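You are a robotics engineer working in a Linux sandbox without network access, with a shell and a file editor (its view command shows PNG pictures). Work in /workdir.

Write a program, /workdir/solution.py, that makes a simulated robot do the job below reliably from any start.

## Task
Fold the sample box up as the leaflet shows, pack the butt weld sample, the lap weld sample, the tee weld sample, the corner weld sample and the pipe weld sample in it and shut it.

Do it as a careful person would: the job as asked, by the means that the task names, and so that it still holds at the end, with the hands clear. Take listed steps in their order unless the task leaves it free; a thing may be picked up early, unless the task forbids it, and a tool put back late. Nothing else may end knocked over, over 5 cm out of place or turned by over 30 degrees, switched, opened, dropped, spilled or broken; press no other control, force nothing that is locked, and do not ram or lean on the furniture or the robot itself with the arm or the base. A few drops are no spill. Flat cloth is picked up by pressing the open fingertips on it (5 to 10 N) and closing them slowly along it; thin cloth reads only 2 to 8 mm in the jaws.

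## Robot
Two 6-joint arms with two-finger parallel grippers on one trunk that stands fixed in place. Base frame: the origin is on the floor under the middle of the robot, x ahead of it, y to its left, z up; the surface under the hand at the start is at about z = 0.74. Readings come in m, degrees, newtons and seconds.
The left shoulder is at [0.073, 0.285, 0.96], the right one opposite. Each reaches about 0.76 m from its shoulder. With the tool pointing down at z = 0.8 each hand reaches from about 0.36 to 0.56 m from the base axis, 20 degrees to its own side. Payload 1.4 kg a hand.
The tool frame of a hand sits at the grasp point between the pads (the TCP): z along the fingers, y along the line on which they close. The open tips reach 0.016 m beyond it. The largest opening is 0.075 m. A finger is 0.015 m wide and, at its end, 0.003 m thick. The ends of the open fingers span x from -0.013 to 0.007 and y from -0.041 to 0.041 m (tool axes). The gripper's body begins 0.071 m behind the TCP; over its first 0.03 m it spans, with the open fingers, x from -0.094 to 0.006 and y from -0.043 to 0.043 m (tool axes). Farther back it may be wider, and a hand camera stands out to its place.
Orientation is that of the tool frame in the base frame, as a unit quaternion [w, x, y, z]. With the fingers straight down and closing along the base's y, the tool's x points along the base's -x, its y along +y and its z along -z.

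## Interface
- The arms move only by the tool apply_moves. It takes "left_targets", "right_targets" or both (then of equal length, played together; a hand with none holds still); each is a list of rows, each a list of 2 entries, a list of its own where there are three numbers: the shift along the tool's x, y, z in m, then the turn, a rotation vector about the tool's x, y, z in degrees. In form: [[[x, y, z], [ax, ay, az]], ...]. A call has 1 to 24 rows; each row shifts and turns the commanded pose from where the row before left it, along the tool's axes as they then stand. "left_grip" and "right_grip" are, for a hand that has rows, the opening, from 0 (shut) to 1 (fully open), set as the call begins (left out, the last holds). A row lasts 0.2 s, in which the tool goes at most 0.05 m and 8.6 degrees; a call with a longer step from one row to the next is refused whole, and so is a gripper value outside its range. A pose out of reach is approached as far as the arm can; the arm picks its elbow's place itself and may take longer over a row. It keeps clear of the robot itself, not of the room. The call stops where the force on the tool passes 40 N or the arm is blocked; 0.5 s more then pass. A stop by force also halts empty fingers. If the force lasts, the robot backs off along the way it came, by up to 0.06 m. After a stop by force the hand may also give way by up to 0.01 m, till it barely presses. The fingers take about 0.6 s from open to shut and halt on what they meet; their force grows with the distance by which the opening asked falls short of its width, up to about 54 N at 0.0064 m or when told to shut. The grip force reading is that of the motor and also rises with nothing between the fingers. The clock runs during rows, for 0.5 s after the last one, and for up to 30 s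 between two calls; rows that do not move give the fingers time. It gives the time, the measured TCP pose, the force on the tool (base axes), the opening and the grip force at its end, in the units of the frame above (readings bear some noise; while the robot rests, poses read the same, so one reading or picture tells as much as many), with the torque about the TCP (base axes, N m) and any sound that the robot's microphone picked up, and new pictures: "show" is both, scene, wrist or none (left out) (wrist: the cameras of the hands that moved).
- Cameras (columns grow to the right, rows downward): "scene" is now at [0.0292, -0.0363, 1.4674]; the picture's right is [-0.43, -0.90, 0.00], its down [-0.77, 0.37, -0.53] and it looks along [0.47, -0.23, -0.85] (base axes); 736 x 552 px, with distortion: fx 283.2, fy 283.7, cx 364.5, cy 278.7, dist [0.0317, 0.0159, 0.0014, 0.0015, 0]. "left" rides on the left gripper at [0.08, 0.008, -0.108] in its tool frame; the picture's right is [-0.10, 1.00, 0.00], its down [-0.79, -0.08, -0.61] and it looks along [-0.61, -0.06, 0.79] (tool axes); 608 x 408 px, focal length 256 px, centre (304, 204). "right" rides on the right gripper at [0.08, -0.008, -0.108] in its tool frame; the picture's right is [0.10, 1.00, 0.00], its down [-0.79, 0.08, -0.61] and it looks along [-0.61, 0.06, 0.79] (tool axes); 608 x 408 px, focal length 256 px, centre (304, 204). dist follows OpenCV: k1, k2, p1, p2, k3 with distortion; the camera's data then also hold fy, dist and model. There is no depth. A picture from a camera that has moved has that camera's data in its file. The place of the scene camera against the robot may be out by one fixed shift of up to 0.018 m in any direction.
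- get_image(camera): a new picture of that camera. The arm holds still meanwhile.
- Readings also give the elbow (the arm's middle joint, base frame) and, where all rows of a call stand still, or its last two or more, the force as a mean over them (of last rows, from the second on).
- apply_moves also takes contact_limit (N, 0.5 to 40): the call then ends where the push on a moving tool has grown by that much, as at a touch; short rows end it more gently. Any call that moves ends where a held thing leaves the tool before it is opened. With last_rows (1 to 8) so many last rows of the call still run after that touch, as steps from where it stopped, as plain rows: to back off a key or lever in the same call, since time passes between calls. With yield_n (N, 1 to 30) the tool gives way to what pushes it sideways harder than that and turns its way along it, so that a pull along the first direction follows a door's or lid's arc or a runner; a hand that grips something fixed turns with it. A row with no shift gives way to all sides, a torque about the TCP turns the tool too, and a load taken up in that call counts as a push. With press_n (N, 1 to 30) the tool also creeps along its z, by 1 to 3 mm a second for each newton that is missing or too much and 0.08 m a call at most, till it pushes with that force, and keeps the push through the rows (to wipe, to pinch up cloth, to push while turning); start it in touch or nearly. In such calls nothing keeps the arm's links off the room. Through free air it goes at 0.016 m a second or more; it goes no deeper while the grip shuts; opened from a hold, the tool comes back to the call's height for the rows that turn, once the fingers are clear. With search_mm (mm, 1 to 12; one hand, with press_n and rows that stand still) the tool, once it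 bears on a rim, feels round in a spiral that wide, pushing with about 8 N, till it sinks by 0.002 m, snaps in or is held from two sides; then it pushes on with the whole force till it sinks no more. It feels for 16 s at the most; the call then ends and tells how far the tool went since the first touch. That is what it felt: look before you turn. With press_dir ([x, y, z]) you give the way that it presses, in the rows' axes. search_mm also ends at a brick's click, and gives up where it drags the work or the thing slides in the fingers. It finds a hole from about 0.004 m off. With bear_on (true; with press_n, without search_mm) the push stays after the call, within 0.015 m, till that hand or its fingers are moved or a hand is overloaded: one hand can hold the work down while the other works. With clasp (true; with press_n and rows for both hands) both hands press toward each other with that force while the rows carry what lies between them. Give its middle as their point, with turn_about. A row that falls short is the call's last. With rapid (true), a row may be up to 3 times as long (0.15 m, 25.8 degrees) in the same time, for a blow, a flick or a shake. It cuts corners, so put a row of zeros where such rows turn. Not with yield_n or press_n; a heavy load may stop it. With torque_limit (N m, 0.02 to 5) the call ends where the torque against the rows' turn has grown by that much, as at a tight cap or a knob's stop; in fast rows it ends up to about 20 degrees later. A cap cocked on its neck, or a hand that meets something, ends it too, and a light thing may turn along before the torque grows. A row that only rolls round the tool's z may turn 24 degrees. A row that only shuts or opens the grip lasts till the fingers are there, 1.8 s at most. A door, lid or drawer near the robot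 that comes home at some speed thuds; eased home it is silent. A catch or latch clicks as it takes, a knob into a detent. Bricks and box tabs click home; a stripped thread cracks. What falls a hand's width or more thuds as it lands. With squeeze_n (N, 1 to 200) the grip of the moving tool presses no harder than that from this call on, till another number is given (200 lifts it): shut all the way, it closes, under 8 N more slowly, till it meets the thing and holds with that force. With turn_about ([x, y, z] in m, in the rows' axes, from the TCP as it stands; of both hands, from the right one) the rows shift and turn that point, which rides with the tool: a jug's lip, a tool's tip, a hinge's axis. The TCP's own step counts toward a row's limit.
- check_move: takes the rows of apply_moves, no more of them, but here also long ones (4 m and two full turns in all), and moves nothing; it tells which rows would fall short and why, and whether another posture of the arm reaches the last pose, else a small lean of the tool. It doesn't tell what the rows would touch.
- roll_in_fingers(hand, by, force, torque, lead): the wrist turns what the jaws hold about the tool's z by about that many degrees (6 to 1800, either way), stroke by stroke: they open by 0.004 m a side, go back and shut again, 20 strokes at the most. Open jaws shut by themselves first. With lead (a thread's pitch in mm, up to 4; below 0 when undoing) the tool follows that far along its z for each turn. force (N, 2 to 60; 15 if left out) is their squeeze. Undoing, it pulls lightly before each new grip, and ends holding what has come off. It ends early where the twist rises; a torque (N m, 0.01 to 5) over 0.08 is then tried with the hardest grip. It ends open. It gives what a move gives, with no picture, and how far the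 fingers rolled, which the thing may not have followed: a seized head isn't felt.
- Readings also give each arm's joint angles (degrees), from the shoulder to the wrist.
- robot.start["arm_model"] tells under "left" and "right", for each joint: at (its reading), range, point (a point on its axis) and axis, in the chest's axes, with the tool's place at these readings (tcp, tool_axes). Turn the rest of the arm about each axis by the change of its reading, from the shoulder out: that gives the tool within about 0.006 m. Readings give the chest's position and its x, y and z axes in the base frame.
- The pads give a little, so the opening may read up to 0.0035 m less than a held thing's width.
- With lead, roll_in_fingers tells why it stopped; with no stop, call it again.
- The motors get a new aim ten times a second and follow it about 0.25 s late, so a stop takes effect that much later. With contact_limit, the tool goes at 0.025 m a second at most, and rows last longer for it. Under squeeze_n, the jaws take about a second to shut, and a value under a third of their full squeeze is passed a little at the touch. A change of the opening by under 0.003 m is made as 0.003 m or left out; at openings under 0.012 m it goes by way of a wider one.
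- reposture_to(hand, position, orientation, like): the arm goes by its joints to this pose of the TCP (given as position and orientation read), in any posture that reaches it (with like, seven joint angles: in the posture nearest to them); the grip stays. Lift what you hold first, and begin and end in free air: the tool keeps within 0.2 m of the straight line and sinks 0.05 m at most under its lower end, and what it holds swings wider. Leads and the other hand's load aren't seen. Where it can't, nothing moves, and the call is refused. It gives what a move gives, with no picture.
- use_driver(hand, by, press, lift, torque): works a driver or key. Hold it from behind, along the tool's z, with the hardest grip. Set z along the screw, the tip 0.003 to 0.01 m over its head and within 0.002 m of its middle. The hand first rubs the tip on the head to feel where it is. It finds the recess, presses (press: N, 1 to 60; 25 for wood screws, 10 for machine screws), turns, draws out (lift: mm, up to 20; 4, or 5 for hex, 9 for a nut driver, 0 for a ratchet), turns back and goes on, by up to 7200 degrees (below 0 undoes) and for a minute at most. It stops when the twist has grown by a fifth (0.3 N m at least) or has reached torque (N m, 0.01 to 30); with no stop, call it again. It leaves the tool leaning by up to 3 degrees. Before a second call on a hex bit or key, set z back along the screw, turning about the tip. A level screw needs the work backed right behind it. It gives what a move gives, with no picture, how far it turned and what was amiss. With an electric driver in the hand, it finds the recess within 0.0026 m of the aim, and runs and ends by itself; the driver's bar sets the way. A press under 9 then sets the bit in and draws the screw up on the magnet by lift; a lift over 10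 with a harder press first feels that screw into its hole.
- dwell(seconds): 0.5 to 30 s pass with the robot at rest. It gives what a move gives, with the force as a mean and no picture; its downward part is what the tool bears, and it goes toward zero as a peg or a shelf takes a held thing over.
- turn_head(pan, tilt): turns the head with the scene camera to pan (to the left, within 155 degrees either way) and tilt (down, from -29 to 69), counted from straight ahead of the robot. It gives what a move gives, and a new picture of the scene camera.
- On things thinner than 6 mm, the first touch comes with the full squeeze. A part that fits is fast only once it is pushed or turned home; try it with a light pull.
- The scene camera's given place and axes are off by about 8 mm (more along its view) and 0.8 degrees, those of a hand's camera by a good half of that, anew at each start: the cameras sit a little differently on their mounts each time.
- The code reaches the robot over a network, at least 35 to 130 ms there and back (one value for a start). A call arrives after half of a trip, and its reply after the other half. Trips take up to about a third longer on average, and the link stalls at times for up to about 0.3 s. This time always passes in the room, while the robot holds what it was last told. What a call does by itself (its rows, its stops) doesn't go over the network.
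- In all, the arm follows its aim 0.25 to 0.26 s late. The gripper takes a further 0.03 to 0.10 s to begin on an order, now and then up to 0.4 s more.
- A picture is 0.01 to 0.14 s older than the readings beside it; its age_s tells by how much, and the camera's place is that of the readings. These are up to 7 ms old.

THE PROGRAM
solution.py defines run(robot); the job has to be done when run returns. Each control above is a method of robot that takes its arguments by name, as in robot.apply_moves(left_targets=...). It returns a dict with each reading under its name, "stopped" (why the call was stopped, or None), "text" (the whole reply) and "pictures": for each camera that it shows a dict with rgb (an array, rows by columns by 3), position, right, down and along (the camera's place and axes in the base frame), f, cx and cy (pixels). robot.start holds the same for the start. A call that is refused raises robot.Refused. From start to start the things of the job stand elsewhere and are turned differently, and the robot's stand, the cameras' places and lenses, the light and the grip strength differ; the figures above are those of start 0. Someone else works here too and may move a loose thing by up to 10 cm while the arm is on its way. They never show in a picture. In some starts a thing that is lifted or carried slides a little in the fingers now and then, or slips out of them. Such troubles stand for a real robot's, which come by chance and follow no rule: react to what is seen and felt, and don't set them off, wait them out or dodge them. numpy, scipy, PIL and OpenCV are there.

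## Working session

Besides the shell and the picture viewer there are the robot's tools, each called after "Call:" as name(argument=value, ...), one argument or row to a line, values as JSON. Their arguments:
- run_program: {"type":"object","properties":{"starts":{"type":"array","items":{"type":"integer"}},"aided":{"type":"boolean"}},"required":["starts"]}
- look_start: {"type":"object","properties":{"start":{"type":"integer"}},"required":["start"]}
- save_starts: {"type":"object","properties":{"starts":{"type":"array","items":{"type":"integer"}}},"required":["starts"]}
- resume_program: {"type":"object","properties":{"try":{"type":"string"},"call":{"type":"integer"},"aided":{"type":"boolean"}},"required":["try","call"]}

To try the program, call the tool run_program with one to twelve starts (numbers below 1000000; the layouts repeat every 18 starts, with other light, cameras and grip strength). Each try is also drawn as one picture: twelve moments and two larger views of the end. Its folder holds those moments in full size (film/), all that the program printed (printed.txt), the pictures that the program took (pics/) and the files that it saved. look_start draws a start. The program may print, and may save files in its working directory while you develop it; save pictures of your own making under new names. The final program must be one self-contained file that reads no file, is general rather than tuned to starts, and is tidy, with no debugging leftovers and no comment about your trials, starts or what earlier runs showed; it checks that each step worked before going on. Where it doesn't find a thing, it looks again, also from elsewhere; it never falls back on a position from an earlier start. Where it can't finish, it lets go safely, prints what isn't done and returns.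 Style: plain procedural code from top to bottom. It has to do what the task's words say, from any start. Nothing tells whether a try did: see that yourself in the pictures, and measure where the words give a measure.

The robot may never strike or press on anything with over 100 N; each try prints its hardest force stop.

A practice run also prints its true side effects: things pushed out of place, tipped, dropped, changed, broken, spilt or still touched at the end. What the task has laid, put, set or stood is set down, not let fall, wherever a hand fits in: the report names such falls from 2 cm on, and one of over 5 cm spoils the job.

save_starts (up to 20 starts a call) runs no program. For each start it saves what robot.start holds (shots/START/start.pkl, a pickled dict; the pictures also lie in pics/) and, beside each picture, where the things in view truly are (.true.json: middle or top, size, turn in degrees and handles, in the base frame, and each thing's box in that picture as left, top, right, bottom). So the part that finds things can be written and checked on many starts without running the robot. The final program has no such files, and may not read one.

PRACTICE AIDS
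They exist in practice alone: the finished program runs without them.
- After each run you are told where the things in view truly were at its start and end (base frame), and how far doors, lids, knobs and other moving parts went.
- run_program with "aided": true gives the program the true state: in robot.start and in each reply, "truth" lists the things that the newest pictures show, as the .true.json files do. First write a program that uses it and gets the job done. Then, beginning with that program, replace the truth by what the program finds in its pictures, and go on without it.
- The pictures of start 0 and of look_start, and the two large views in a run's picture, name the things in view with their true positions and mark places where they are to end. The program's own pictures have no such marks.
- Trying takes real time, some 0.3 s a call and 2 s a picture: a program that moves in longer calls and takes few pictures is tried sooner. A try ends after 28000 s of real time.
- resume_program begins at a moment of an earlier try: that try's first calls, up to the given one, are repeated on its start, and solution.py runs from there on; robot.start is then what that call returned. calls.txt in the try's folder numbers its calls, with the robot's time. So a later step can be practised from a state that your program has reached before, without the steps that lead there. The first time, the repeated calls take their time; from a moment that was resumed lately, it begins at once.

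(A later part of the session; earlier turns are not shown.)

```bash
cd /workdir/dev; ls -la; wc -l *.py; cat build.sh p.sh
```

```text
total 204
drwxr-xr-x 3 agent agent  4096 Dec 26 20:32 .
drwxr-xr-x 8 agent agent  4096 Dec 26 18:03 ..
-rw-r--r-- 1 agent agent  2189 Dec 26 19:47 aid.py
-rw-r--r-- 1 agent agent  5400 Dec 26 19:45 base.py
-rw-r--r-- 1 agent agent  2665 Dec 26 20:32 box.py
-rwxr-xr-x 1 agent agent   215 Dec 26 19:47 build.sh
-rw-r--r-- 1 agent agent  5769 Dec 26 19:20 cal.pkl
-rw-r--r-- 1 agent agent  1847 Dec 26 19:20 cal.py
-rw-r--r-- 1 agent agent  7420 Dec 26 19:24 calib.py
-rw-r--r-- 1 agent agent  1222 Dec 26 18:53 dry.py
-rw-r--r-- 1 agent agent   893 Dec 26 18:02 e1.py
-rw-r--r-- 1 agent agent   355 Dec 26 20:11 e10.py
-rw-r--r-- 1 agent agent   868 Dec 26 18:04 e2.py
-rw-r--r-- 1 agent agent  1278 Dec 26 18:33 e3.py
-rw-r--r-- 1 agent agent  1233 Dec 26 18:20 e4.py
-rw-r--r-- 1 agent agent  2222 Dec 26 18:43 e5.py
-rw-r--r-- 1 agent agent  3075 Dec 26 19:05 e6.py
-rw-r--r-- 1 agent agent  1236 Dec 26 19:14 e7.py
-rw-r--r-- 1 agent agent   250 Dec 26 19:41 e8.py
-rw-r--r-- 1 agent agent  1010 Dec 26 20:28 e9.py
-rw-r--r-- 1 agent agent   430 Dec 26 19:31 err9.py
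-rw-r--r-- 1 agent agent   533 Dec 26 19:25 err_024_start15.pkl
-rw-r--r-- 1 agent agent   533 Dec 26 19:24 err_024_start9.pkl
-rw-r--r-- 1 agent agent  1475 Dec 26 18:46 f1.py
-rw-r--r-- 1 agent agent  4616 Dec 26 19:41 f2.py
-rw-r--r-- 1 agent agent  5452 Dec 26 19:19 flat.py
-rw-r--r-- 1 agent agent 12970 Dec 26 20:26 fold.py
-rw-r--r-- 1 agent agent   924 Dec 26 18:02 kin.py
-rw-r--r-- 1 agent agent  1862 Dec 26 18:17 model.py
-rw-r--r-- 1 agent agent  5058 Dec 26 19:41 motion.py
drwxr-xr-x 2 agent agent  4096 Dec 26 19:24 old
-rwxr-xr-x 1 agent agent    96 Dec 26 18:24 p.sh
-rw-r--r-- 1 agent agent  1064 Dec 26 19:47 q.py
-rw-r--r-- 1 agent agent   979 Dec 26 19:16 rect.py
-rw-r--r-- 1 agent agent  1508 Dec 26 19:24 t.py
-rw-r--r-- 1 agent agent  1070 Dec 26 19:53 t1.py
-rw-r--r-- 1 agent agent   683 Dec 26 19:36 t2.py
-rw-r--r-- 1 agent agent   803 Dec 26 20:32 t3.py
-rw-r--r-- 1 agent agent  1550 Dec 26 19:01 tape.py
-rw-r--r-- 1 agent agent  1363 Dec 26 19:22 tips.py
-rw-r--r-- 1 agent agent   887 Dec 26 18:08 top.py
-rw-r--r-- 1 agent agent  1307 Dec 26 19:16 tp.py
   53 aid.py
  143 base.py
   56 box.py
   33 cal.py
  135 calib.py
   25 dry.py
   19 e1.py
    8 e10.py
   18 e2.py
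   23 e3.py
   25 e4.py
   44 e5.py
   49 e6.py
   15 e7.py
    5 e8.py
   17 e9.py
    2 err9.py
   33 f1.py
   98 f2.py
   86 flat.py
  235 fold.py
   22 kin.py
   38 model.py
  120 motion.py
   24 q.py
   20 rect.py
   27 t.py
   12 t1.py
   13 t2.py
   15 t3.py
   50 tape.py
   23 tips.py
   15 top.py
   26 tp.py
 1527 total
#!/bin/bash
# usage: [R="('020_start9', 14)"] ./build.sh parts...
cd /workdir/dev
cat base.py motion.py box.py "$@" > ../solution.py
echo -e "\n\nRESUME = ${R:-None}" >> ../solution.py
cat tape.py >> ../solution.py
#!/bin/bash
d=$(ls -d /workdir/runs/* | tail -1); head -${1:-200} $d/printed.txt  | cut -c1-260
```

```bash
cd /workdir/dev; cat base.py motion.py box.py
```

```text
import numpy as np
import cv2
from scipy.ndimage import gaussian_filter1d, map_coordinates
from scipy.optimize import least_squares
from scipy.spatial.transform import Rotation as Rot

np.set_printoptions(precision=4, suppress=True, linewidth=200)
HANDS = ("left", "right")
S = {}
UP = np.array([0.0, 0.0, 1.0])
TABLE = 0.74
CARD = 0.0026


def unit(v):
    v = np.asarray(v, float)
    return v / np.linalg.norm(v)


def rot(axis, deg):
    return cv2.Rodrigues(unit(axis) * np.radians(deg))[0]


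def sd(deg):
    return np.sin(np.radians(deg))


def cd(deg):
    return np.cos(np.radians(deg))


def axes(z, x):
    z = unit(z)
    x = unit(np.asarray(x, float) - z * np.dot(x, z))
    return np.column_stack([x, np.cross(z, x), z])


def read_pose(r, hand):
    w, x, y, z = r[hand + "_orientation"]
    return np.array(r[hand + "_position"], float), Rot.from_quat([x, y, z, w]).as_matrix()


def joints_for(hand, p, R):
    """Joint angles (base, shoulder, elbow, pitch, yaw, roll) for a pose."""
    w = np.asarray(p) - 0.1663 * R[:, 2] - 0.044 * R[:, 0] - [0.06, 0.3 if hand == "left" else -0.3, 0.96]
    a = np.arctan2(w[1], w[0])
    M = rot(UP, -np.degrees(a)) @ R
    yaw = np.arcsin(np.clip(M[1, 2], -1, 1))
    pitch = np.arctan2(-M[2, 2], M[0, 2])
    if pitch < -np.pi / 2:
        pitch += 2 * np.pi
    N = (rot([0, 1, 0], np.degrees(pitch)) @ rot(UP, np.degrees(yaw))).T @ M
    roll = np.arctan2(N[1, 0], -N[2, 0])
    r = np.hypot(w[0], w[1]) - 0.02 - 0.074 * np.cos(pitch)
    h = w[2] + 0.074 * np.sin(pitch)
    l1, l2 = 0.264, np.hypot(0.245, 0.06)
    c = (r * r + h * h - l1 * l1 - l2 * l2) / (2 * l1 * l2)
    bend = np.arccos(np.clip(c, -1, 1))
    shoulder = np.arctan2(r, h) - np.arctan2(l2 * np.sin(bend), l1 + l2 * np.cos(bend))
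    elbow = bend + np.arctan2(0.06, 0.245)
    return np.degrees([a, shoulder, elbow, pitch - shoulder - elbow + np.pi / 2, yaw, roll])


def margin(hand, p, R):
    q = joints_for(hand, p, R)
    return min(118 - q[1], q[1] + 88, 175 - q[2], q[2] - 20, 88 - abs(q[3]), 88 - abs(q[4]), 118 - abs(q[5]))


def ray(cam, px):
    px = np.asarray(px, float).reshape(-1, 2)
    K = np.array([[cam["f"], 0, cam["cx"]], [0, cam.get("fy", cam["f"]), cam["cy"]], [0, 0, 1.0]])
    n = cv2.undistortPoints(px.reshape(-1, 1, 2), K, np.asarray(cam.get("dist", np.zeros(5)), float)).reshape(-1, 2)
    return n[:, :1] * cam["right"] + n[:, 1:] * cam["down"] + cam["along"]


def on_plane(cam, px, z):
    d = ray(cam, px)
    return cam["position"] + d * ((z - cam["position"][2]) / d[:, 2:])


def project(cam, pts):
    q = (np.asarray(pts, float).reshape(-1, 3) - cam["position"]) @ np.column_stack([cam["right"], cam["down"], cam["along"]])
    z = np.maximum(q[:, 2], 1e-3)
    x, y = q[:, 0] / z, q[:, 1] / z
    if "dist" in cam:
        k1, k2, p1, p2, k3 = cam["dist"]
        r2 = x * x + y * y
        g = 1 + r2 * (k1 + r2 * (k2 + r2 * k3))
        x, y = x * g + 2 * p1 * x * y + p2 * (r2 + 2 * x * x), y * g + p1 * (r2 + 2 * y * y) + 2 * p2 * x * y
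    return np.column_stack([cam["cx"] + cam["f"] * x, cam["cy"] + cam.get("fy", cam["f"]) * y])


def chain(hand, q):
    """Pose of the TCP and the 6 x 6 Jacobian (per radian) at these joint angles."""
    p, R = np.array([0.06, 0.3 if hand == "left" else -0.3, 0.96]), np.eye(3)
    steps = [([0, 0, 0], UP, q[0]), ([0.02, 0, 0], [0, 1, 0], q[1]), ([0, 0, 0.264], [0, 1, 0], q[2] - 90),
             ([0.245, 0, 0.06], [0, 1, 0], q[3]), ([0.074, 0, 0], UP, q[4]), ([0, 0, 0], [1, 0, 0], q[5])]
    joints = []
    for shift, axis, angle in steps:
        p = p + R @ shift
        joints.append((p, R @ axis))
        R = R @ rot(axis, angle)
    p = p + R @ [0.1663, 0, -0.044]
    origins, spins = np.array(joints).transpose(1, 0, 2)
    J = np.hstack([np.cross(spins, p - origins), spins]).T
    return p, R @ np.array([[0, 0, 1.0], [0, 1, 0], [-1, 0, 0]]), J


# An arm's errors: joint offsets (deg), sag (deg per N m), shift (m), camera shift (m), camera turn (deg).
ARM_SPREAD = np.array([1, 1, 1, 4, 4, 2, 0.01, 0.3, 0.3, 1.5, 1.5, 0.01] + [0.015] * 3 + [0.003] * 3 + [0.4] * 3)


def joint_errors(hand, q, errors):
    _, R, J = chain(hand, q)
    weight = -7.0 * UP
    load = J.T @ np.r_[weight, np.cross(R @ [-0.035, 0, -0.1], weight)] - [0, 2.4, 1.9, 0, 0, 0]
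    return errors[:6] + errors[6:12] * load


def true_pose(hand, reply=None, errors=None):
    errors = S["errors"][hand] if errors is None else errors
    q = joints_for(hand, *read_pose(reply or S["last"], hand))
    p, R, _ = chain(hand, q + joint_errors(hand, q, errors))
    return p + errors[12:15], R


def joints_to_read(hand, p, R):
    """What the joints read when the tool truly is at p, R."""
    q = joints_for(hand, p - S["errors"][hand][12:15], R)
    return q - joint_errors(hand, q, S["errors"][hand])


def camera_on(hand, picture, p, R, errors):
    side = 1 if hand == "left" else -1
    look = axes([-0.609, -0.06 * side, 0.791], [-0.098 * side, 0.995, 0])
    look = R @ cv2.Rodrigues(np.radians(errors[18:21]))[0] @ look
    place = p + R @ (np.array([0.08, 0.008 * side, -0.108]) + errors[15:18])
    return dict(picture, position=place, right=look[:, 0], down=look[:, 1], along=look[:, 2])


def hand_camera(hand, reply, errors=None):
    errors = S["errors"][hand] if errors is None else errors
    return camera_on(hand, reply["pictures"][hand], *true_pose(hand, reply, errors), errors)


STIFFNESS = np.array([1.4, 1.4, 1.4, 0.19, 0.19, 0.19])
STICTION = np.array([0.38, 1.08, 0.8, 0.6, 0.6, 0.58])
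TIP = np.array([0.0, 0.0, 0.016])
NO_FORCE = np.zeros(6)


def begin(robot):
    S["robot"] = robot
    S["last"] = robot.start
    S["errors"] = {hand: np.zeros(21) for hand in HANDS}
    S["opening"] = {hand: 0.075 for hand in HANDS}
    for key in ("cmd", "aim", "lead", "balance", "bias"):
        S[key] = {}
    for hand in HANDS:
        resync(hand)


def resync(hand):
    p, R = read_pose(S["last"], hand)
    S["cmd"][hand] = (p, R)
    S["aim"][hand] = (*true_pose(hand), NO_FORCE)
    S["balance"][hand] = joints_for(hand, p, R)
    S["lead"][hand] = np.zeros(6)
    S["bias"][hand] = np.zeros(6)


def full(pose):
    return np.asarray(pose[0], float), pose[1], np.asarray(pose[2], float) if len(pose) > 2 else NO_FORCE


def between(a, b, n):
    a, b = full(a), full(b)
    turn = Rot.from_matrix(a[1].T @ b[1]).as_rotvec()
    return [(a[0] + (b[0] - a[0]) * s, a[1] @ Rot.from_rotvec(turn * s).as_matrix(), a[2] + (b[2] - a[2]) * s)
            for s in np.arange(1, n + 1) / n]


def rows_needed(a, b, step, turn):
    angle = np.degrees(Rot.from_matrix(a[1].T @ b[1]).magnitude())
    return max(1, int(np.ceil(max(np.linalg.norm(b[0] - a[0]) / step, angle / turn))))


def body_overlap(p, R, opening):
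    """How far the hand has to move ahead to keep clear of the robot's own platform."""
    half = max(opening / 2 + 0.026, 0.047)
    corners = [[x, y * side, z] for side in (-1, 1) for x, y, z in (
        (0.006, opening / 2 + 0.026, -0.055), (-0.094, opening / 2 + 0.026, -0.055), (0.006, half, -0.075), (-0.094, half, -0.075),
        (0.006, 0.047, -0.095), (-0.094, 0.047, -0.095), (0.098, 0.024, -0.092), (0.006, opening / 2, 0.016))]
    x, _, z = (p + np.array(corners) @ R.T).T
    return max(0, np.where(z < 0.875, 0.15 + np.sqrt(np.maximum(0.015 ** 2 - np.maximum(z - 0.86, 0) ** 2, 0)) - x, 0).max())


def command_for(hand, p, R, force):
    """The pose to command so that the soft, sticky joints bring the tool to p, R, pushing with force at its tip."""
    q = joints_to_read(hand, p, R)
    J = chain(hand, q)[2]
    balance = q + J.T @ force / STIFFNESS + S["bias"][hand]
    S["lead"][hand] = np.clip(S["lead"][hand] + (balance - S["balance"][hand]) / 0.12, -1, 1)
    S["balance"][hand] = balance
    p, R, _ = chain(hand, balance + STICTION * S["lead"][hand])
    return p + [body_overlap(p, R, S["opening"][hand]), 0, 0], R


def play(tracks, grips=None, rest=2, **extra):
    """Play lists of aims, one per row, for one or both hands."""
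    poses = {h: [] for h in tracks}
    for h in tracks:
        S["opening"][h] = max(S["last"][h + "_width"], 0.075 * (grips or {}).get(h, 0))
    now = dict(S["cmd"])
    for k in range(max(len(t) for t in tracks.values())):
        to = {h: command_for(h, *t[min(k, len(t) - 1)]) for h, t in tracks.items()}
        n = max(rows_needed(now[h], to[h], 0.048, 8.4) for h in tracks)
        for h in tracks:
            poses[h] += between(now[h], to[h], n)
        now.update(to)
    for h in tracks:
        poses[h] += poses[h][-1:] * rest
        S["aim"][h] = tracks[h][-1]
    n = max(len(t) for t in poses.values())
    for first in range(0, n, 24):
        args = dict(extra)
        if first + 24 < n:
            args.pop("show", None)
        for hand, track in poses.items():
            rows = []
            for p, R, _ in track[first:first + 24]:
                p0, R0 = S["cmd"][hand]
                if margin(hand, p, R) < 0:
                    print("!! out of reach", hand, p, joints_for(hand, p, R))
                rows.append([(R0.T @ (p - p0)).tolist(), np.degrees(Rot.from_matrix(R0.T @ R).as_rotvec()).tolist()])
                S["cmd"][hand] = (p, R)
            args[hand + "_targets"] = rows
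            if grips and hand in grips and first == 0:
                args[hand + "_grip"] = float(grips[hand])
        S["last"] = r = S["robot"].apply_moves(**args)
        S.setdefault("log", []).append((dict(S["cmd"]), dict(S["aim"]), {k: v for k, v in r.items() if k != "pictures"}))
        if r["stopped"] or "out of reach" in r["text"]:
            print("!!", r["stopped"], [l for l in r["text"].split("\n") if "out of reach" in l])
            for hand in tracks:
                resync(hand)
            break
    return r


def go(left=None, right=None, grips=None, step=0.035, turn=7.0, **extra):
    goals = {h: [g] if isinstance(g, tuple) else g for h, g in (("left", left), ("right", right)) if g is not None}
    tracks = {h: [] for h in goals}
    now = {h: S["aim"][h] for h in goals}
    for k in range(max(len(g) for g in goals.values())):
        to = {h: full(g[min(k, len(g) - 1)]) for h, g in goals.items()}
        n = max(max(rows_needed(now[h], to[h], step, turn), int(np.linalg.norm(to[h][2][:3] - now[h][2][:3]) / 3)) for h in goals)
        for h in goals:
            tracks[h] += between(now[h], to[h], n)
        now = to
    return play(tracks, grips, **extra)


DOWN = axes([0, 0, -1], [-1, 0, 0])


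# The blank's panels in mm: parent, a point on the crease, the way out from it, and the outline.
# u runs away from the robot, v from the lid to the front wall; the base's middle is the origin.
def oblong(u, v0, v1):
    return [(-u, v0), (u, v0), (u, v1), (-u, v1)]


PANELS = {
    "base": (None, (0, 0), (0, 1), oblong(91.4, -74, 74)),
    "front wall": ("base", (0, 74), (0, 1), oblong(92.2, 74, 127.1)),
    "wall top": ("front wall", (0, 127.1), (0, 1), oblong(88, 127.1, 134)),
    "inner wall": ("wall top", (0, 134), (0, 1), oblong(88, 134, 185.5)),
    "back wall": ("base", (0, -74), (0, -1), oblong(92.2, -127.1, -74)),
    "lid": ("back wall", (0, -127.1), (0, -1), oblong(87, -265.1, -127.1)),
    "flap": ("lid", (0, -265.1), (0, -1), [(-83, -265.1), (-70, -309.3), (70, -309.3), (83, -265.1)])}
for name, m in (("far", 1), ("near", -1)):
    PANELS[name + " side"] = ("base", (91.4 * m, 0), (m, 0), [(91.4 * m, -70.6), (144.8 * m, -70.6), (144.8 * m, 70.6), (91.4 * m, 70.6)])
    PANELS[name + " wing"] = ("lid", (87 * m, -212), (m, 0), [(u * m, v) for u, v in (
        (87, -134), (104, -142), (118, -158), (131.3, -184), (131.3, -243), (87, -260))])
    for end, n in (("front", 1), ("back", -1)):
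        PANELS[f"{name} {end} ear"] = (name + " side", (118 * m, 70.6 * n), (0, n), [(u * m, v * n) for u, v in (
            (94.6, 70.6), (142.8, 70.6), (142.8, 111), (132, 129.4), (94.6, 129.4))])


def crease(name):
    """A point on the panel's crease and the way out from it, on the flat blank."""
    return np.r_[np.array(PANELS[name][1]) / 1000, CARD / 2], np.r_[PANELS[name][2], 0.0]


def folded(name, angles):
    """Turn and shift that take points of the flat blank to where this panel stands at these crease angles."""
    if name == "base":
        return np.eye(3), np.zeros(3)
    R, t = folded(PANELS[name][0], angles)
    point, out = crease(name)
    turn = rot(np.cross(out, UP), angles.get(name, 0))
    return R @ turn, t + R @ (point - turn @ point)


def outline(name, angles):
    R, t = folded(name, angles)
    flat = np.array(PANELS[name][3]) / 1000
    return np.column_stack([flat, np.full(len(flat), CARD / 2)]) @ R.T + t


def at(tip, z, x, force=(0, 0, 0), point=TIP):
    """An aim for the tool from the place of its tip, its axes and its push, all in the box's frame."""
    origin, B = S["frame"]
    R, F = B @ axes(z, x), B @ np.asarray(force, float)
    return origin + B @ np.asarray(tip, float) - R @ point, R, np.r_[F, np.cross(R @ point, F)]


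def frame_of(place):
    """Origin and axes of the box's frame from its x, y and yaw."""
    return np.array([place[0], place[1], TABLE]), rot(UP, place[2])
```

```bash
cd /workdir/dev; cat aid.py err9.py fold.py e9.py tape.py
```

```text
def things():
    return {t["name"].replace("sample box ", "").replace("left","far").replace("right","near").replace("lid flap","flap").replace("lid wing","wing"): t for t in S["last"].get("truth", [])}


def true_frame():
    T = things()
    t = T["sample box"]
    yaw = t["yaw"] - 180
    if "lid" in T and abs(T.get("back wall", {}).get("now", 9)) < 3:
        d = np.array(T["lid"]["centre"]) - t["centre"]
        yaw = (yaw + ((np.degrees(np.arctan2(d[1], d[0])) + 90 - yaw + 180) % 360 - 180) * 0.7)
    return np.array([t["centre"][0], t["centre"][1], 0.74]), rot(UP, yaw)


def locate():
    if "sample box" in things(): S['frame']=true_frame()
    else: print('no box in view')
    S.setdefault('angles',{}).update({n:t['now'] for n,t in things().items() if n in PANELS})


def start9(robot):
    begin(robot)
    S['errors']={h:ERR9[h].copy() for h in HANDS}
    for h in HANDS: resync(h)
    locate()
    robot.turn_head(pan=0,tilt=65)


def state(tag, hands=HANDS):
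    r = S["last"]
    T = things()
    out = f"[{tag}] #{S['robot'].n} t={r['time_s']}" + ''
    if "sample box" in T:
        b = T["sample box"]
        out += f" box={np.round(1000*np.array(b['centre'])).astype(int)} yaw={b['yaw']%360-180:.0f} tilt={b['tilt']} |"
    out += " ".join(f" {n.replace('far ','F').replace('near ','N').replace(' wall','W').replace('front ear','fe').replace('back ear','be').replace('wall ','')}={t['now']:.0f}" for n, t in sorted(T.items()) if "now" in t and abs(t['now']) > 1.5 and 'case' not in n)
    for line in r["text"].split("\n"):
        if not line.startswith(("time_s", "left_", "right_", "chest", "head", "left joints allow", "right joints allow", "stops so far")):
            out += " || " + line[:110]
    o, B = S["frame"]
    for h in hands:
        p, R = true_pose(h)
        cp, cR, _ = S["aim"][h]
        tip = B.T @ (p + R @ TIP - o)
        ctip = B.T @ (cp + cR @ TIP - o)
        out += f"\n      {h[0]} tip={np.round(tip * 1000, 1)} aim={np.round(ctip * 1000)} rot={np.round(B.T @ np.degrees(Rot.from_matrix(R @ cR.T).as_rotvec()), 1)} F={np.round(B.T @ r[h + '_wrist_force'], 1)} w={r[h + '_width']} m={margin(h, cp, cR):.0f}"
    print(out)





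ERR9 = {'left': np.array([0.20092, -1.07151, 0.53115, -0.00169, -1.04809, -0.65676, 0.0, 0.40148, 0.03217, 0.91496, 1.53547, 0.0, 0.00367, 0.00138, -0.00389, 0.00217, -0.00163, -0.00446, 0.43294, 0.35445, -0.06987]), 'right': np.array([-0.23992, -1.29332, 1.79474, -3.40419, 1.37025, 1.22912, -0.0, 0.45579, -0.06152, 0.73644, 1.09805, -0.0, -0.00462, -0.00235, -0.00084, 0.00194, 0.00137, 0.00263, 0.16488, 0.52129, -0.16865])}


def on_panel(name, angles, point, heading, camera, back=0, moment=0):
    """An aim that has the panel between the jaws: the tip at a point of the flat blank (mm), the fingers along heading."""
    R, t = folded(name, angles)
    Z = np.array([cd(heading), sd(heading), 0])
    tip = np.r_[np.array(point) / 1000, CARD / 2] - back * Z
    p, tool, wrench = at(R @ tip + t, R @ Z, R @ np.cross(UP, Z) * camera)
    return p, tool, wrench + np.r_[0, 0, 0, S["frame"][1] @ R @ np.cross(crease(name)[1], UP) * moment]


def side_lean(name, tilt):
    return 0 if name == "far side" else 0.75 * max(0, tilt - 20)


def straddle(name, inside, tilt, width, press=0, z=CARD, outer=0):
    """The inner fingertip on the base, inside (m) from the crease; the outer finger beyond the side's edge."""
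    hinge, out = crease(name)
    Z, X, lean = out * sd(tilt) - UP * cd(tilt), np.array([0, 1.0, 0]), side_lean(name, tilt)
    Z, X = Z * cd(lean) - X * sd(lean), X * cd(lean) + Z * sd(lean)
    side = -np.sign(axes(Z, X)[:, 1] @ out)
    p, R, wrench = at(hinge * [1, 1, 0] - out * inside + UP * z, Z, X, [0, 0, -press], np.array([-0.002, side * (width / 2 + 0.001), 0.016]))
    return p, R, wrench + np.r_[-outer * UP, np.cross(R @ [-0.002, -side * width / 2, 0.016], -outer * UP)]


def side_grip(name, hand, angle, lean=0, back=0, moment=0):
    m, h = (1 if name == "far side" else -1), (1 if hand == "left" else -1)
    return on_panel(name, {name: angle}, (104 * m, 0), 90 + 90 * m + lean * m * h, -m * h, back, moment)


def lever_side(name):
    """Clamp the side's edge against a fingertip that bears on the base, and rock the hand to bend the side up."""
    angle, length, press, top = S["angles"][name], 0.0535, 17, 43
    inside, rise = min(0.025, 0.069 - length * cd(angle)), length * sd(angle)

    def width(tilt):
        return inside * cd(tilt) + np.sqrt(max(length ** 2 - (rise + inside * sd(tilt)) ** 2, 0)) - 0.001

    go(left=straddle(name, inside, -2, 0.075, z=0.07), grips={"left": 1}, rest=0)
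    go(left=straddle(name, inside, -2, 0.075, z=0.01), step=0.02)
    go(left=straddle(name, inside, -2, 0.075, z=-0.003), step=0.005)
    go(left=straddle(name, inside, -2, 0.075, press, z=0, outer=2), step=0.02)
    play({"left": between(S["aim"]["left"], straddle(name, inside, -2, width(0), press, outer=1), 3)}, grips={"left": 0}, squeeze_n=11, rest=3)
    play({"left": [straddle(name, inside, tilt, width(tilt), press) for tilt in np.arange(5.5, top + 1, 7.5)]}, rest=0, show='scene'); state('lever',['left'])
    opening = S["last"]["left_width"]
    if angle > 15 and opening < 0.035:
        go(left=side_grip(name, "left", 125, side_lean(name, 35)), grips={"left": 0}, squeeze_n=40, rest=3)
        return True
    drag = np.clip(0.372 - S["frame"][0][0], 0, 0.015) if name == "near side" else 0
    p, R, wrench = straddle(name, inside, top, 0.075, 3)
    go(left=(p + [drag, 0, 0], R, wrench), grips={"left": 1}, rest=1)
    go(left=[(p + [drag, 0, 0.03] + S["frame"][1] @ crease(name)[1] * 0.01, R), straddle(name, 0.015, 0, 0.075, z=0.12)], show="both"); state('away',[])
    locate()
    return False


def pinch_side(name, hand, lean=0):
    go(**{hand: side_grip(name, hand, 88, lean, 0.08)}, grips={hand: 0.8}, rest=0)
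    shift = S["frame"][1] @ crease(name)[1] * 0.025 * cd(S["angles"][name])
    p, R, _ = side_grip(name, hand, 88, lean)
    go(**{hand: (p + shift, R)}, step=0.02)
    go(**{hand: (p, R)}, grips={hand: 0}, squeeze_n=40, rest=4)


def bend_side(name, hand, top, lean, start):
    go(**{hand: [side_grip(name, hand, a, lean, moment=max(a - 90, 0) / 130) for a in np.linspace(start, top, 5)[1:]]}, show='scene'); state('over',[hand])
    S["robot"].dwell(seconds=4)
    go(**{hand: [side_grip(name, hand, a, lean) for a in np.linspace(top, 88, 4)[1:]]})


def leave_side(name, hand, place, lean=0):
    S["frame"] = frame_of(place)
    go(**{hand: side_grip(name, hand, 86, lean)}, step=0.015)
    go(**{hand: side_grip(name, hand, 86, lean)}, grips={hand: 0.45}, rest=2)
    go(**{hand: side_grip(name, hand, 86, lean, 0.085)}, show="both"); state('away',[])
    locate()


def raise_side(name):
    for _ in range(6):
        if lever_side(name):
            return
        if S["angles"][name] > 45:
            return pinch_side(name, "left")


PARK = {"left": (np.array([0.27, 0.36, 0.95]), DOWN), "right": (np.array([0.27, -0.33, 0.95]), DOWN)}


def fold_sides():
    raise_side("far side")
    bend_side("far side", "left", 146, 0, 120)
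    leave_side("far side", "left", (0.375, 0.15, 0))
    raise_side("near side")
    leave_side("near side", "left", (0.34, 0.14, 0))
    go(left=PARK["left"], rest=0)
    pinch_side("near side", "right", 33)
    bend_side("near side", "right", 144, 33, 90)
    leave_side("near side", "right", (0.335, 0.13, 0), 33)


def ear_grip(name, angle, back=0, side=87):
    m, n = (1 if "far" in name else -1), (1 if "front" in name else -1)
    camera = {"far front ear": -1, "near front ear": -1, "far back ear": 1, "near back ear": 1}[name]
    return on_panel(name, {PANELS[name][0]: side, name: angle}, (121 * m, 114 * n), 90 + 90 * m, camera, back, max(angle - 90, 0) / 300)


def press(hand, tip, z, x, force):
    go(**{hand: at(np.add(tip, [0, 0, 0.012]), z, x)}, step=0.03, rest=1)
    go(**{hand: at(np.add(tip, [0, 0, -0.002]), z, x)}, step=0.006, rest=1)
    go(**{hand: at(tip, z, x, [0, 0, -force])})


def fold_ear(name, top=145):
    first = max(S["angles"][name], 15)
    R = ear_grip(name, first)[1]
    p = ear_grip(name, S["angles"][name], 0, S["angles"][PANELS[name][0]])[0]
    go(left=(p + 0.05 * UP, R), grips={"left": 0.7}, rest=0)
    go(left=(p, R), step=0.02)
    go(left=ear_grip(name, first), grips={"left": 0}, squeeze_n=30, rest=4, show='both'); state('grip',['left'])
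    go(left=[ear_grip(name, a) for a in np.linspace(first, top, 12)[1:]], turn=8.3, show='both'); state('over',['left'])
    S["robot"].dwell(seconds=4)
    go(left=[ear_grip(name, a) for a in np.linspace(top, 88, 5)[1:]], turn=8.3, rest=1)
    go(left=ear_grip(name, 88), grips={"left": 0.3}, rest=2)
    go(left=ear_grip(name, 88, 0.06), show="both"); state('away',[])
    locate()


def fold_ears():
    Z = [0, sd(30), -cd(30)]
    go(right=at([0, -0.252, 0.1], Z, [0, -1, 0]), grips={"right": 1}, rest=0)
    press("right", [0, -0.252, 0.005], Z, [0, -1, 0], 14)
    for name in ("far back ear", "near back ear", "far front ear", "near front ear"):
        fold_ear(name)
    go(right=[at([0, -0.252, 0.04], Z, [0, -1, 0]), PARK["right"]], rest=0)


def tipped(pose, name, angle, press=0):
    """The aim carried along as the box is tipped about the crease of this wall."""
    origin, B = S["frame"]
    hinge, out = crease(name)
    turn, pivot = rot(B @ np.cross(UP, out), angle), origin + B @ hinge
    return pivot + turn @ (pose[0] - pivot), turn @ pose[1], np.r_[-press * UP, 0, 0, 0]


def tip_box(wall, name, hand, lean, along, top):
    m, h = (1 if name == "far side" else -1), (1 if hand == "left" else -1)
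    def grip(back=0, angle=88):
        return on_panel(name, {name: angle}, (110 * m, along), 90 + 90 * m + lean * m * h, -m * h, back)
    go(**{hand: grip(0.07, S["angles"][name])}, grips={hand: 0.5}, rest=0)
    go(**{hand: grip(0, S["angles"][name])}, step=0.02)
    go(**{hand: grip()}, grips={hand: 0}, squeeze_n=60, rest=4, show='scene'); state('grip',[hand])
    go(**{hand: [tipped(grip(), wall, a, 2) for a in np.linspace(0, top, 9)[1:]]}, show='both'); state('tipped',[hand])
    S["robot"].dwell(seconds=4)
    go(**{hand: [tipped(grip(), wall, a) for a in np.linspace(top, 0, 9)[1:]]}, show='scene'); state('back',[hand])
    go(**{hand: grip()}, grips={hand: 0.4}, rest=2)
    go(**{hand: grip(0.07)}, show='both'); state('away',[])
    locate()


def astride(tip, tilt, width, force=(0, 0, 0)):
    """The left hand with its jaws along v: the leading fingertip at (v, z) in mm, the fingers pointing back by tilt."""
    return at(np.r_[0, tip] / 1000, [0, -sd(tilt), -cd(tilt)], [-1, 0, 0], force, np.array([-0.002, -width / 2, 0.016]))


def on_inner_wall(front, fold, reach, tilt, width, push):
    """The leading fingertip on the inner wall's outer face, reach (mm) from the base along the card."""
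    R, t = folded("inner wall", {"front wall": front, "wall top": min(0.6 * fold, 90), "inner wall": fold - min(0.6 * fold, 90)})
    tip = R @ [0, 0.074 + reach / 1000, -0.001] + t
    return astride(1000 * tip[1:], tilt, width, push * R[:, 2] if np.isscalar(push) else push)


def near_grip(angle, back=0, press=0):
    p, R, _ = on_panel("near side", {"near side": angle}, (-0.110e3, -8), 30, -1, back)
    return p, R, np.r_[-press * UP, 0, 0, 0]


def roll_front_wall():
    a = S["angles"]["near side"]
    go(right=near_grip(a, 0.07), left=astride((190, 120), 45, 0.05), grips={"right": 0.5, "left": 0.67}, rest=0)
    go(right=near_grip(a), step=0.02)
    go(right=near_grip(91, 0, 1), grips={"right": 0}, squeeze_n=60, rest=4, show='scene'); state('grip',['right'])
    go(right=near_grip(91, 0, 6), show='scene'); state('grip',['right']); locate()
    go(left=[astride((190, 55), 45, 0.05), on_inner_wall(32, 0, 96, 45, 0.05, 0)], rest=0)
    go(left=[on_inner_wall(a, 0, 96, 45, 0.05, 1) for a in np.linspace(40, 86, 6)], step=0.015, show='both'); state('up',['left'])
    for front, fold, reach, tilt, push in ((88,25,96,35,(0,-2,-1)),(88,50,95,20,(0,-2,-2.5)),(88,75,93,5,(0,-1,-4)),(88,100,91,0,(0,0,-4)),(88,120,91,0,(0,1,-4)),(88,140,91,0,(0,2,-4)),(88,160,93,0,(0,3,-3))):
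        go(left=on_inner_wall(front, fold, reach, tilt, 0.05, push), step=0.006, turn=4, show='both'); state(f'over{fold}',['left'])
    go(left=astride((50, 11), -8, 0.05, (0, 3, 0)), step=0.005, turn=3, show='both'); state('low',['left'])
    go(left=astride((62, 11), -8, 0.016), grips={"left": 0}, squeeze_n=60, step=0.01, rest=7, show='both'); state('shut',['left'])
    go(left=astride((66, 13), 0, 0.009), step=0.005, turn=3, show='both'); state('flat',['left'])
    go(left=astride((66, 13), 0, 0.009), grips={"left": 0.125}, rest=5, show='both'); state('ease',['left'])
    go(left=astride((66, 6), 0, 0.009), step=0.002, show='both'); state('slide',['left'])
    go(left=astride((66, 8), 0, 0.009), grips={"left": 0.17}, rest=5, show='both'); state('ease2',['left'])
    go(left=astride((66, 8), 0, 0.009), grips={"left": 0.3}, rest=2, show='both'); state('open',['left'])
    go(left=astride((70.5, 110), 0, 0), show='both'); state('away',[])
    locate()
    go(right=near_grip(90), grips={"right": 0.4}, left=PARK["left"], rest=2)
    go(right=near_grip(90, 0.08), show='scene'); locate()
    peek = at([-0.02, 0.14, 0.05], [0, sd(50), -cd(50)], [0, -1, 0])
    go(right=[(peek[0] + 0.08 * UP, peek[1]), peek], show='wrist'); state('peek',['right'])
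    go(right=[(peek[0] + 0.08 * UP, peek[1]), PARK["right"]])
    Z = -UP
    go(left=at([0, 0.070, 0.09], Z, [0, 1, 0]), grips={"left": 1}, rest=0)
    press("left", [0, 0.070, 0.058], Z, [0, 1, 0], 8); S['last']=S['robot'].dwell(seconds=0.5); state('p8',['left'])
    for f in (16,28):
        go(left=at([0, 0.070, 0.056], Z, [0, 1, 0], [0, 0, -f]), show='both'); state(f'p{f}',['left'])
    go(left=[at([0, 0.070, 0.11], Z, [0, 1, 0]), PARK["left"]], show='both'); state('away',[])
    go(right=[(peek[0] + 0.08 * UP, peek[1]), peek], show='wrist'); state('peek',['right'])
    go(right=[(peek[0] + 0.08 * UP, peek[1]), PARK["right"]])
    locate()


def edge_grip(name, hand, angle, tool, reach=0.043, back=0, push=0):
    """The panel's edge between the fingertips; the panel stands at angle, the hand only at tool."""
    hinge, out = crease(name)
    m, h = (1 if name == "far side" else -1), (1 if hand == "left" else -1)
    along, Z = out * cd(angle) + UP * sd(angle), -(out * cd(tool) + UP * sd(tool))
    tip = hinge + reach * along + (0.053 - reach) * sd(angle - tool) / 2 * (out * -sd(tool) + UP * cd(tool)) - back * Z
    return at(tip, Z, [0, h, 0], -push * UP)


def flatten_side(name, hand, top=158, lean=125, squeeze=10, force=24, hold=4):
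    a = S["angles"][name]
    go(**{hand: edge_grip(name, hand, a, 90, back=0.05)}, grips={hand: 0.5}, rest=0)
    go(**{hand: edge_grip(name, hand, a, 90)}, step=0.02)
    go(**{hand: edge_grip(name, hand, a, 90)}, grips={hand: 0}, squeeze_n=squeeze, rest=5, show='scene'); state('grip',[hand])
    def on(a, load=1):
        return edge_grip(name, hand, a, np.interp(a, [90, 115, top], [90, 112, lean]), push=load * np.interp(a, [85, 100, 120, top], [0, 4, 9, force]))
    for part in ((95,105,115,125,135),(145,),(top,)):
        go(**{hand: [on(a) for a in part]}, step=0.01, show='both'); state('over',[hand])
    S["robot"].dwell(seconds=hold)
    go(**{hand: [on(a, 0.5) for a in np.linspace(top, 92, 7)[1:]]}, step=0.01, show='scene'); state('back',[hand])
    go(**{hand: on(92, 0)}, grips={hand: 0.45}, rest=2)
    go(**{hand: edge_grip(name, hand, 92, 90, back=0.05)}, show='both'); state('away',[])
    locate()
def run(robot):
    start9(robot)
    go(left=at([0.0,0.0,0.15],[0,0,-1],[-1,0,0]), right=PARK['right'],grips={'left':1},show='scene'); locate()
    fold_sides()
    fold_ears()
    tip_box('front wall','far side','left',-22,30,76)
    roll_front_wall()
    for sq in (10, 18):
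        go(left=astride((55, 100), 0, 0.03), grips={"left": 0.4}, rest=0)
        go(left=astride((55, 28), 0, 0.03), step=0.02)
        go(left=astride((70, 28), 0, 0), grips={"left": 0}, squeeze_n=sq, rest=6, show='both'); state(f'sq{sq}',['left']); print(S['last']['left_finger_force'])
        go(left=astride((70, 22), 0, 0, (0, 0, -1.2 * sq)), step=0.003, show='both'); state('slide',['left'])
        go(left=astride((70, 12), 0, 0, (0, 0, -1.2 * sq)), step=0.003, show='both'); state('slide',['left'])
        p, R = true_pose('left')
        go(left=(p, R))
        go(left=(p, R), grips={"left": 0.3}, show='both'); state('open',['left'])
        go(left=astride((70, 100), 0, 0), show='both'); state('away',[]); locate()


import pickle, copy, os


class Tape:
    """Practice only: records replies, and replays them so that a resumed try has its variables."""
    def __init__(self, robot, resume):
        self.robot, self.Refused, self.n, self.old = robot, robot.Refused, 0, []
        self.start = robot.start
        if resume:
            import sys, io
            self.out, sys.stdout = sys.stdout, io.StringIO()
            self.start, old = pickle.load(open(f"/workdir/runs/{resume[0]}/tape.pkl", "rb"))
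            self.old = old[:resume[1]]
        self.calls = []

    def __getattr__(self, name):
        def call(**k):
            self.n += 1
            if self.n <= len(self.old):
                was, r = self.old[self.n - 1]
                assert was == name, (self.n, was, name)
                if self.n == len(self.old):
                    import sys
                    sys.stdout = self.out
                    print("=========== resumed at", self.n)
            else:
                try:
                    r = getattr(self.robot, name)(**k)
                except self.Refused as e:
                    r = str(e)
            self.calls.append((name, r))
            if isinstance(r, str):
                raise self.Refused(r)
            return r
        return call


job = run


def run(robot):
    tape = Tape(robot, RESUME)
    try:
        job(tape)
    finally:
        if "DRY" not in os.environ:
            pickle.dump((tape.start, tape.calls), open("tape.pkl", "wb"))
            pickle.dump(S.get("log"), open("log.pkl", "wb"))
```

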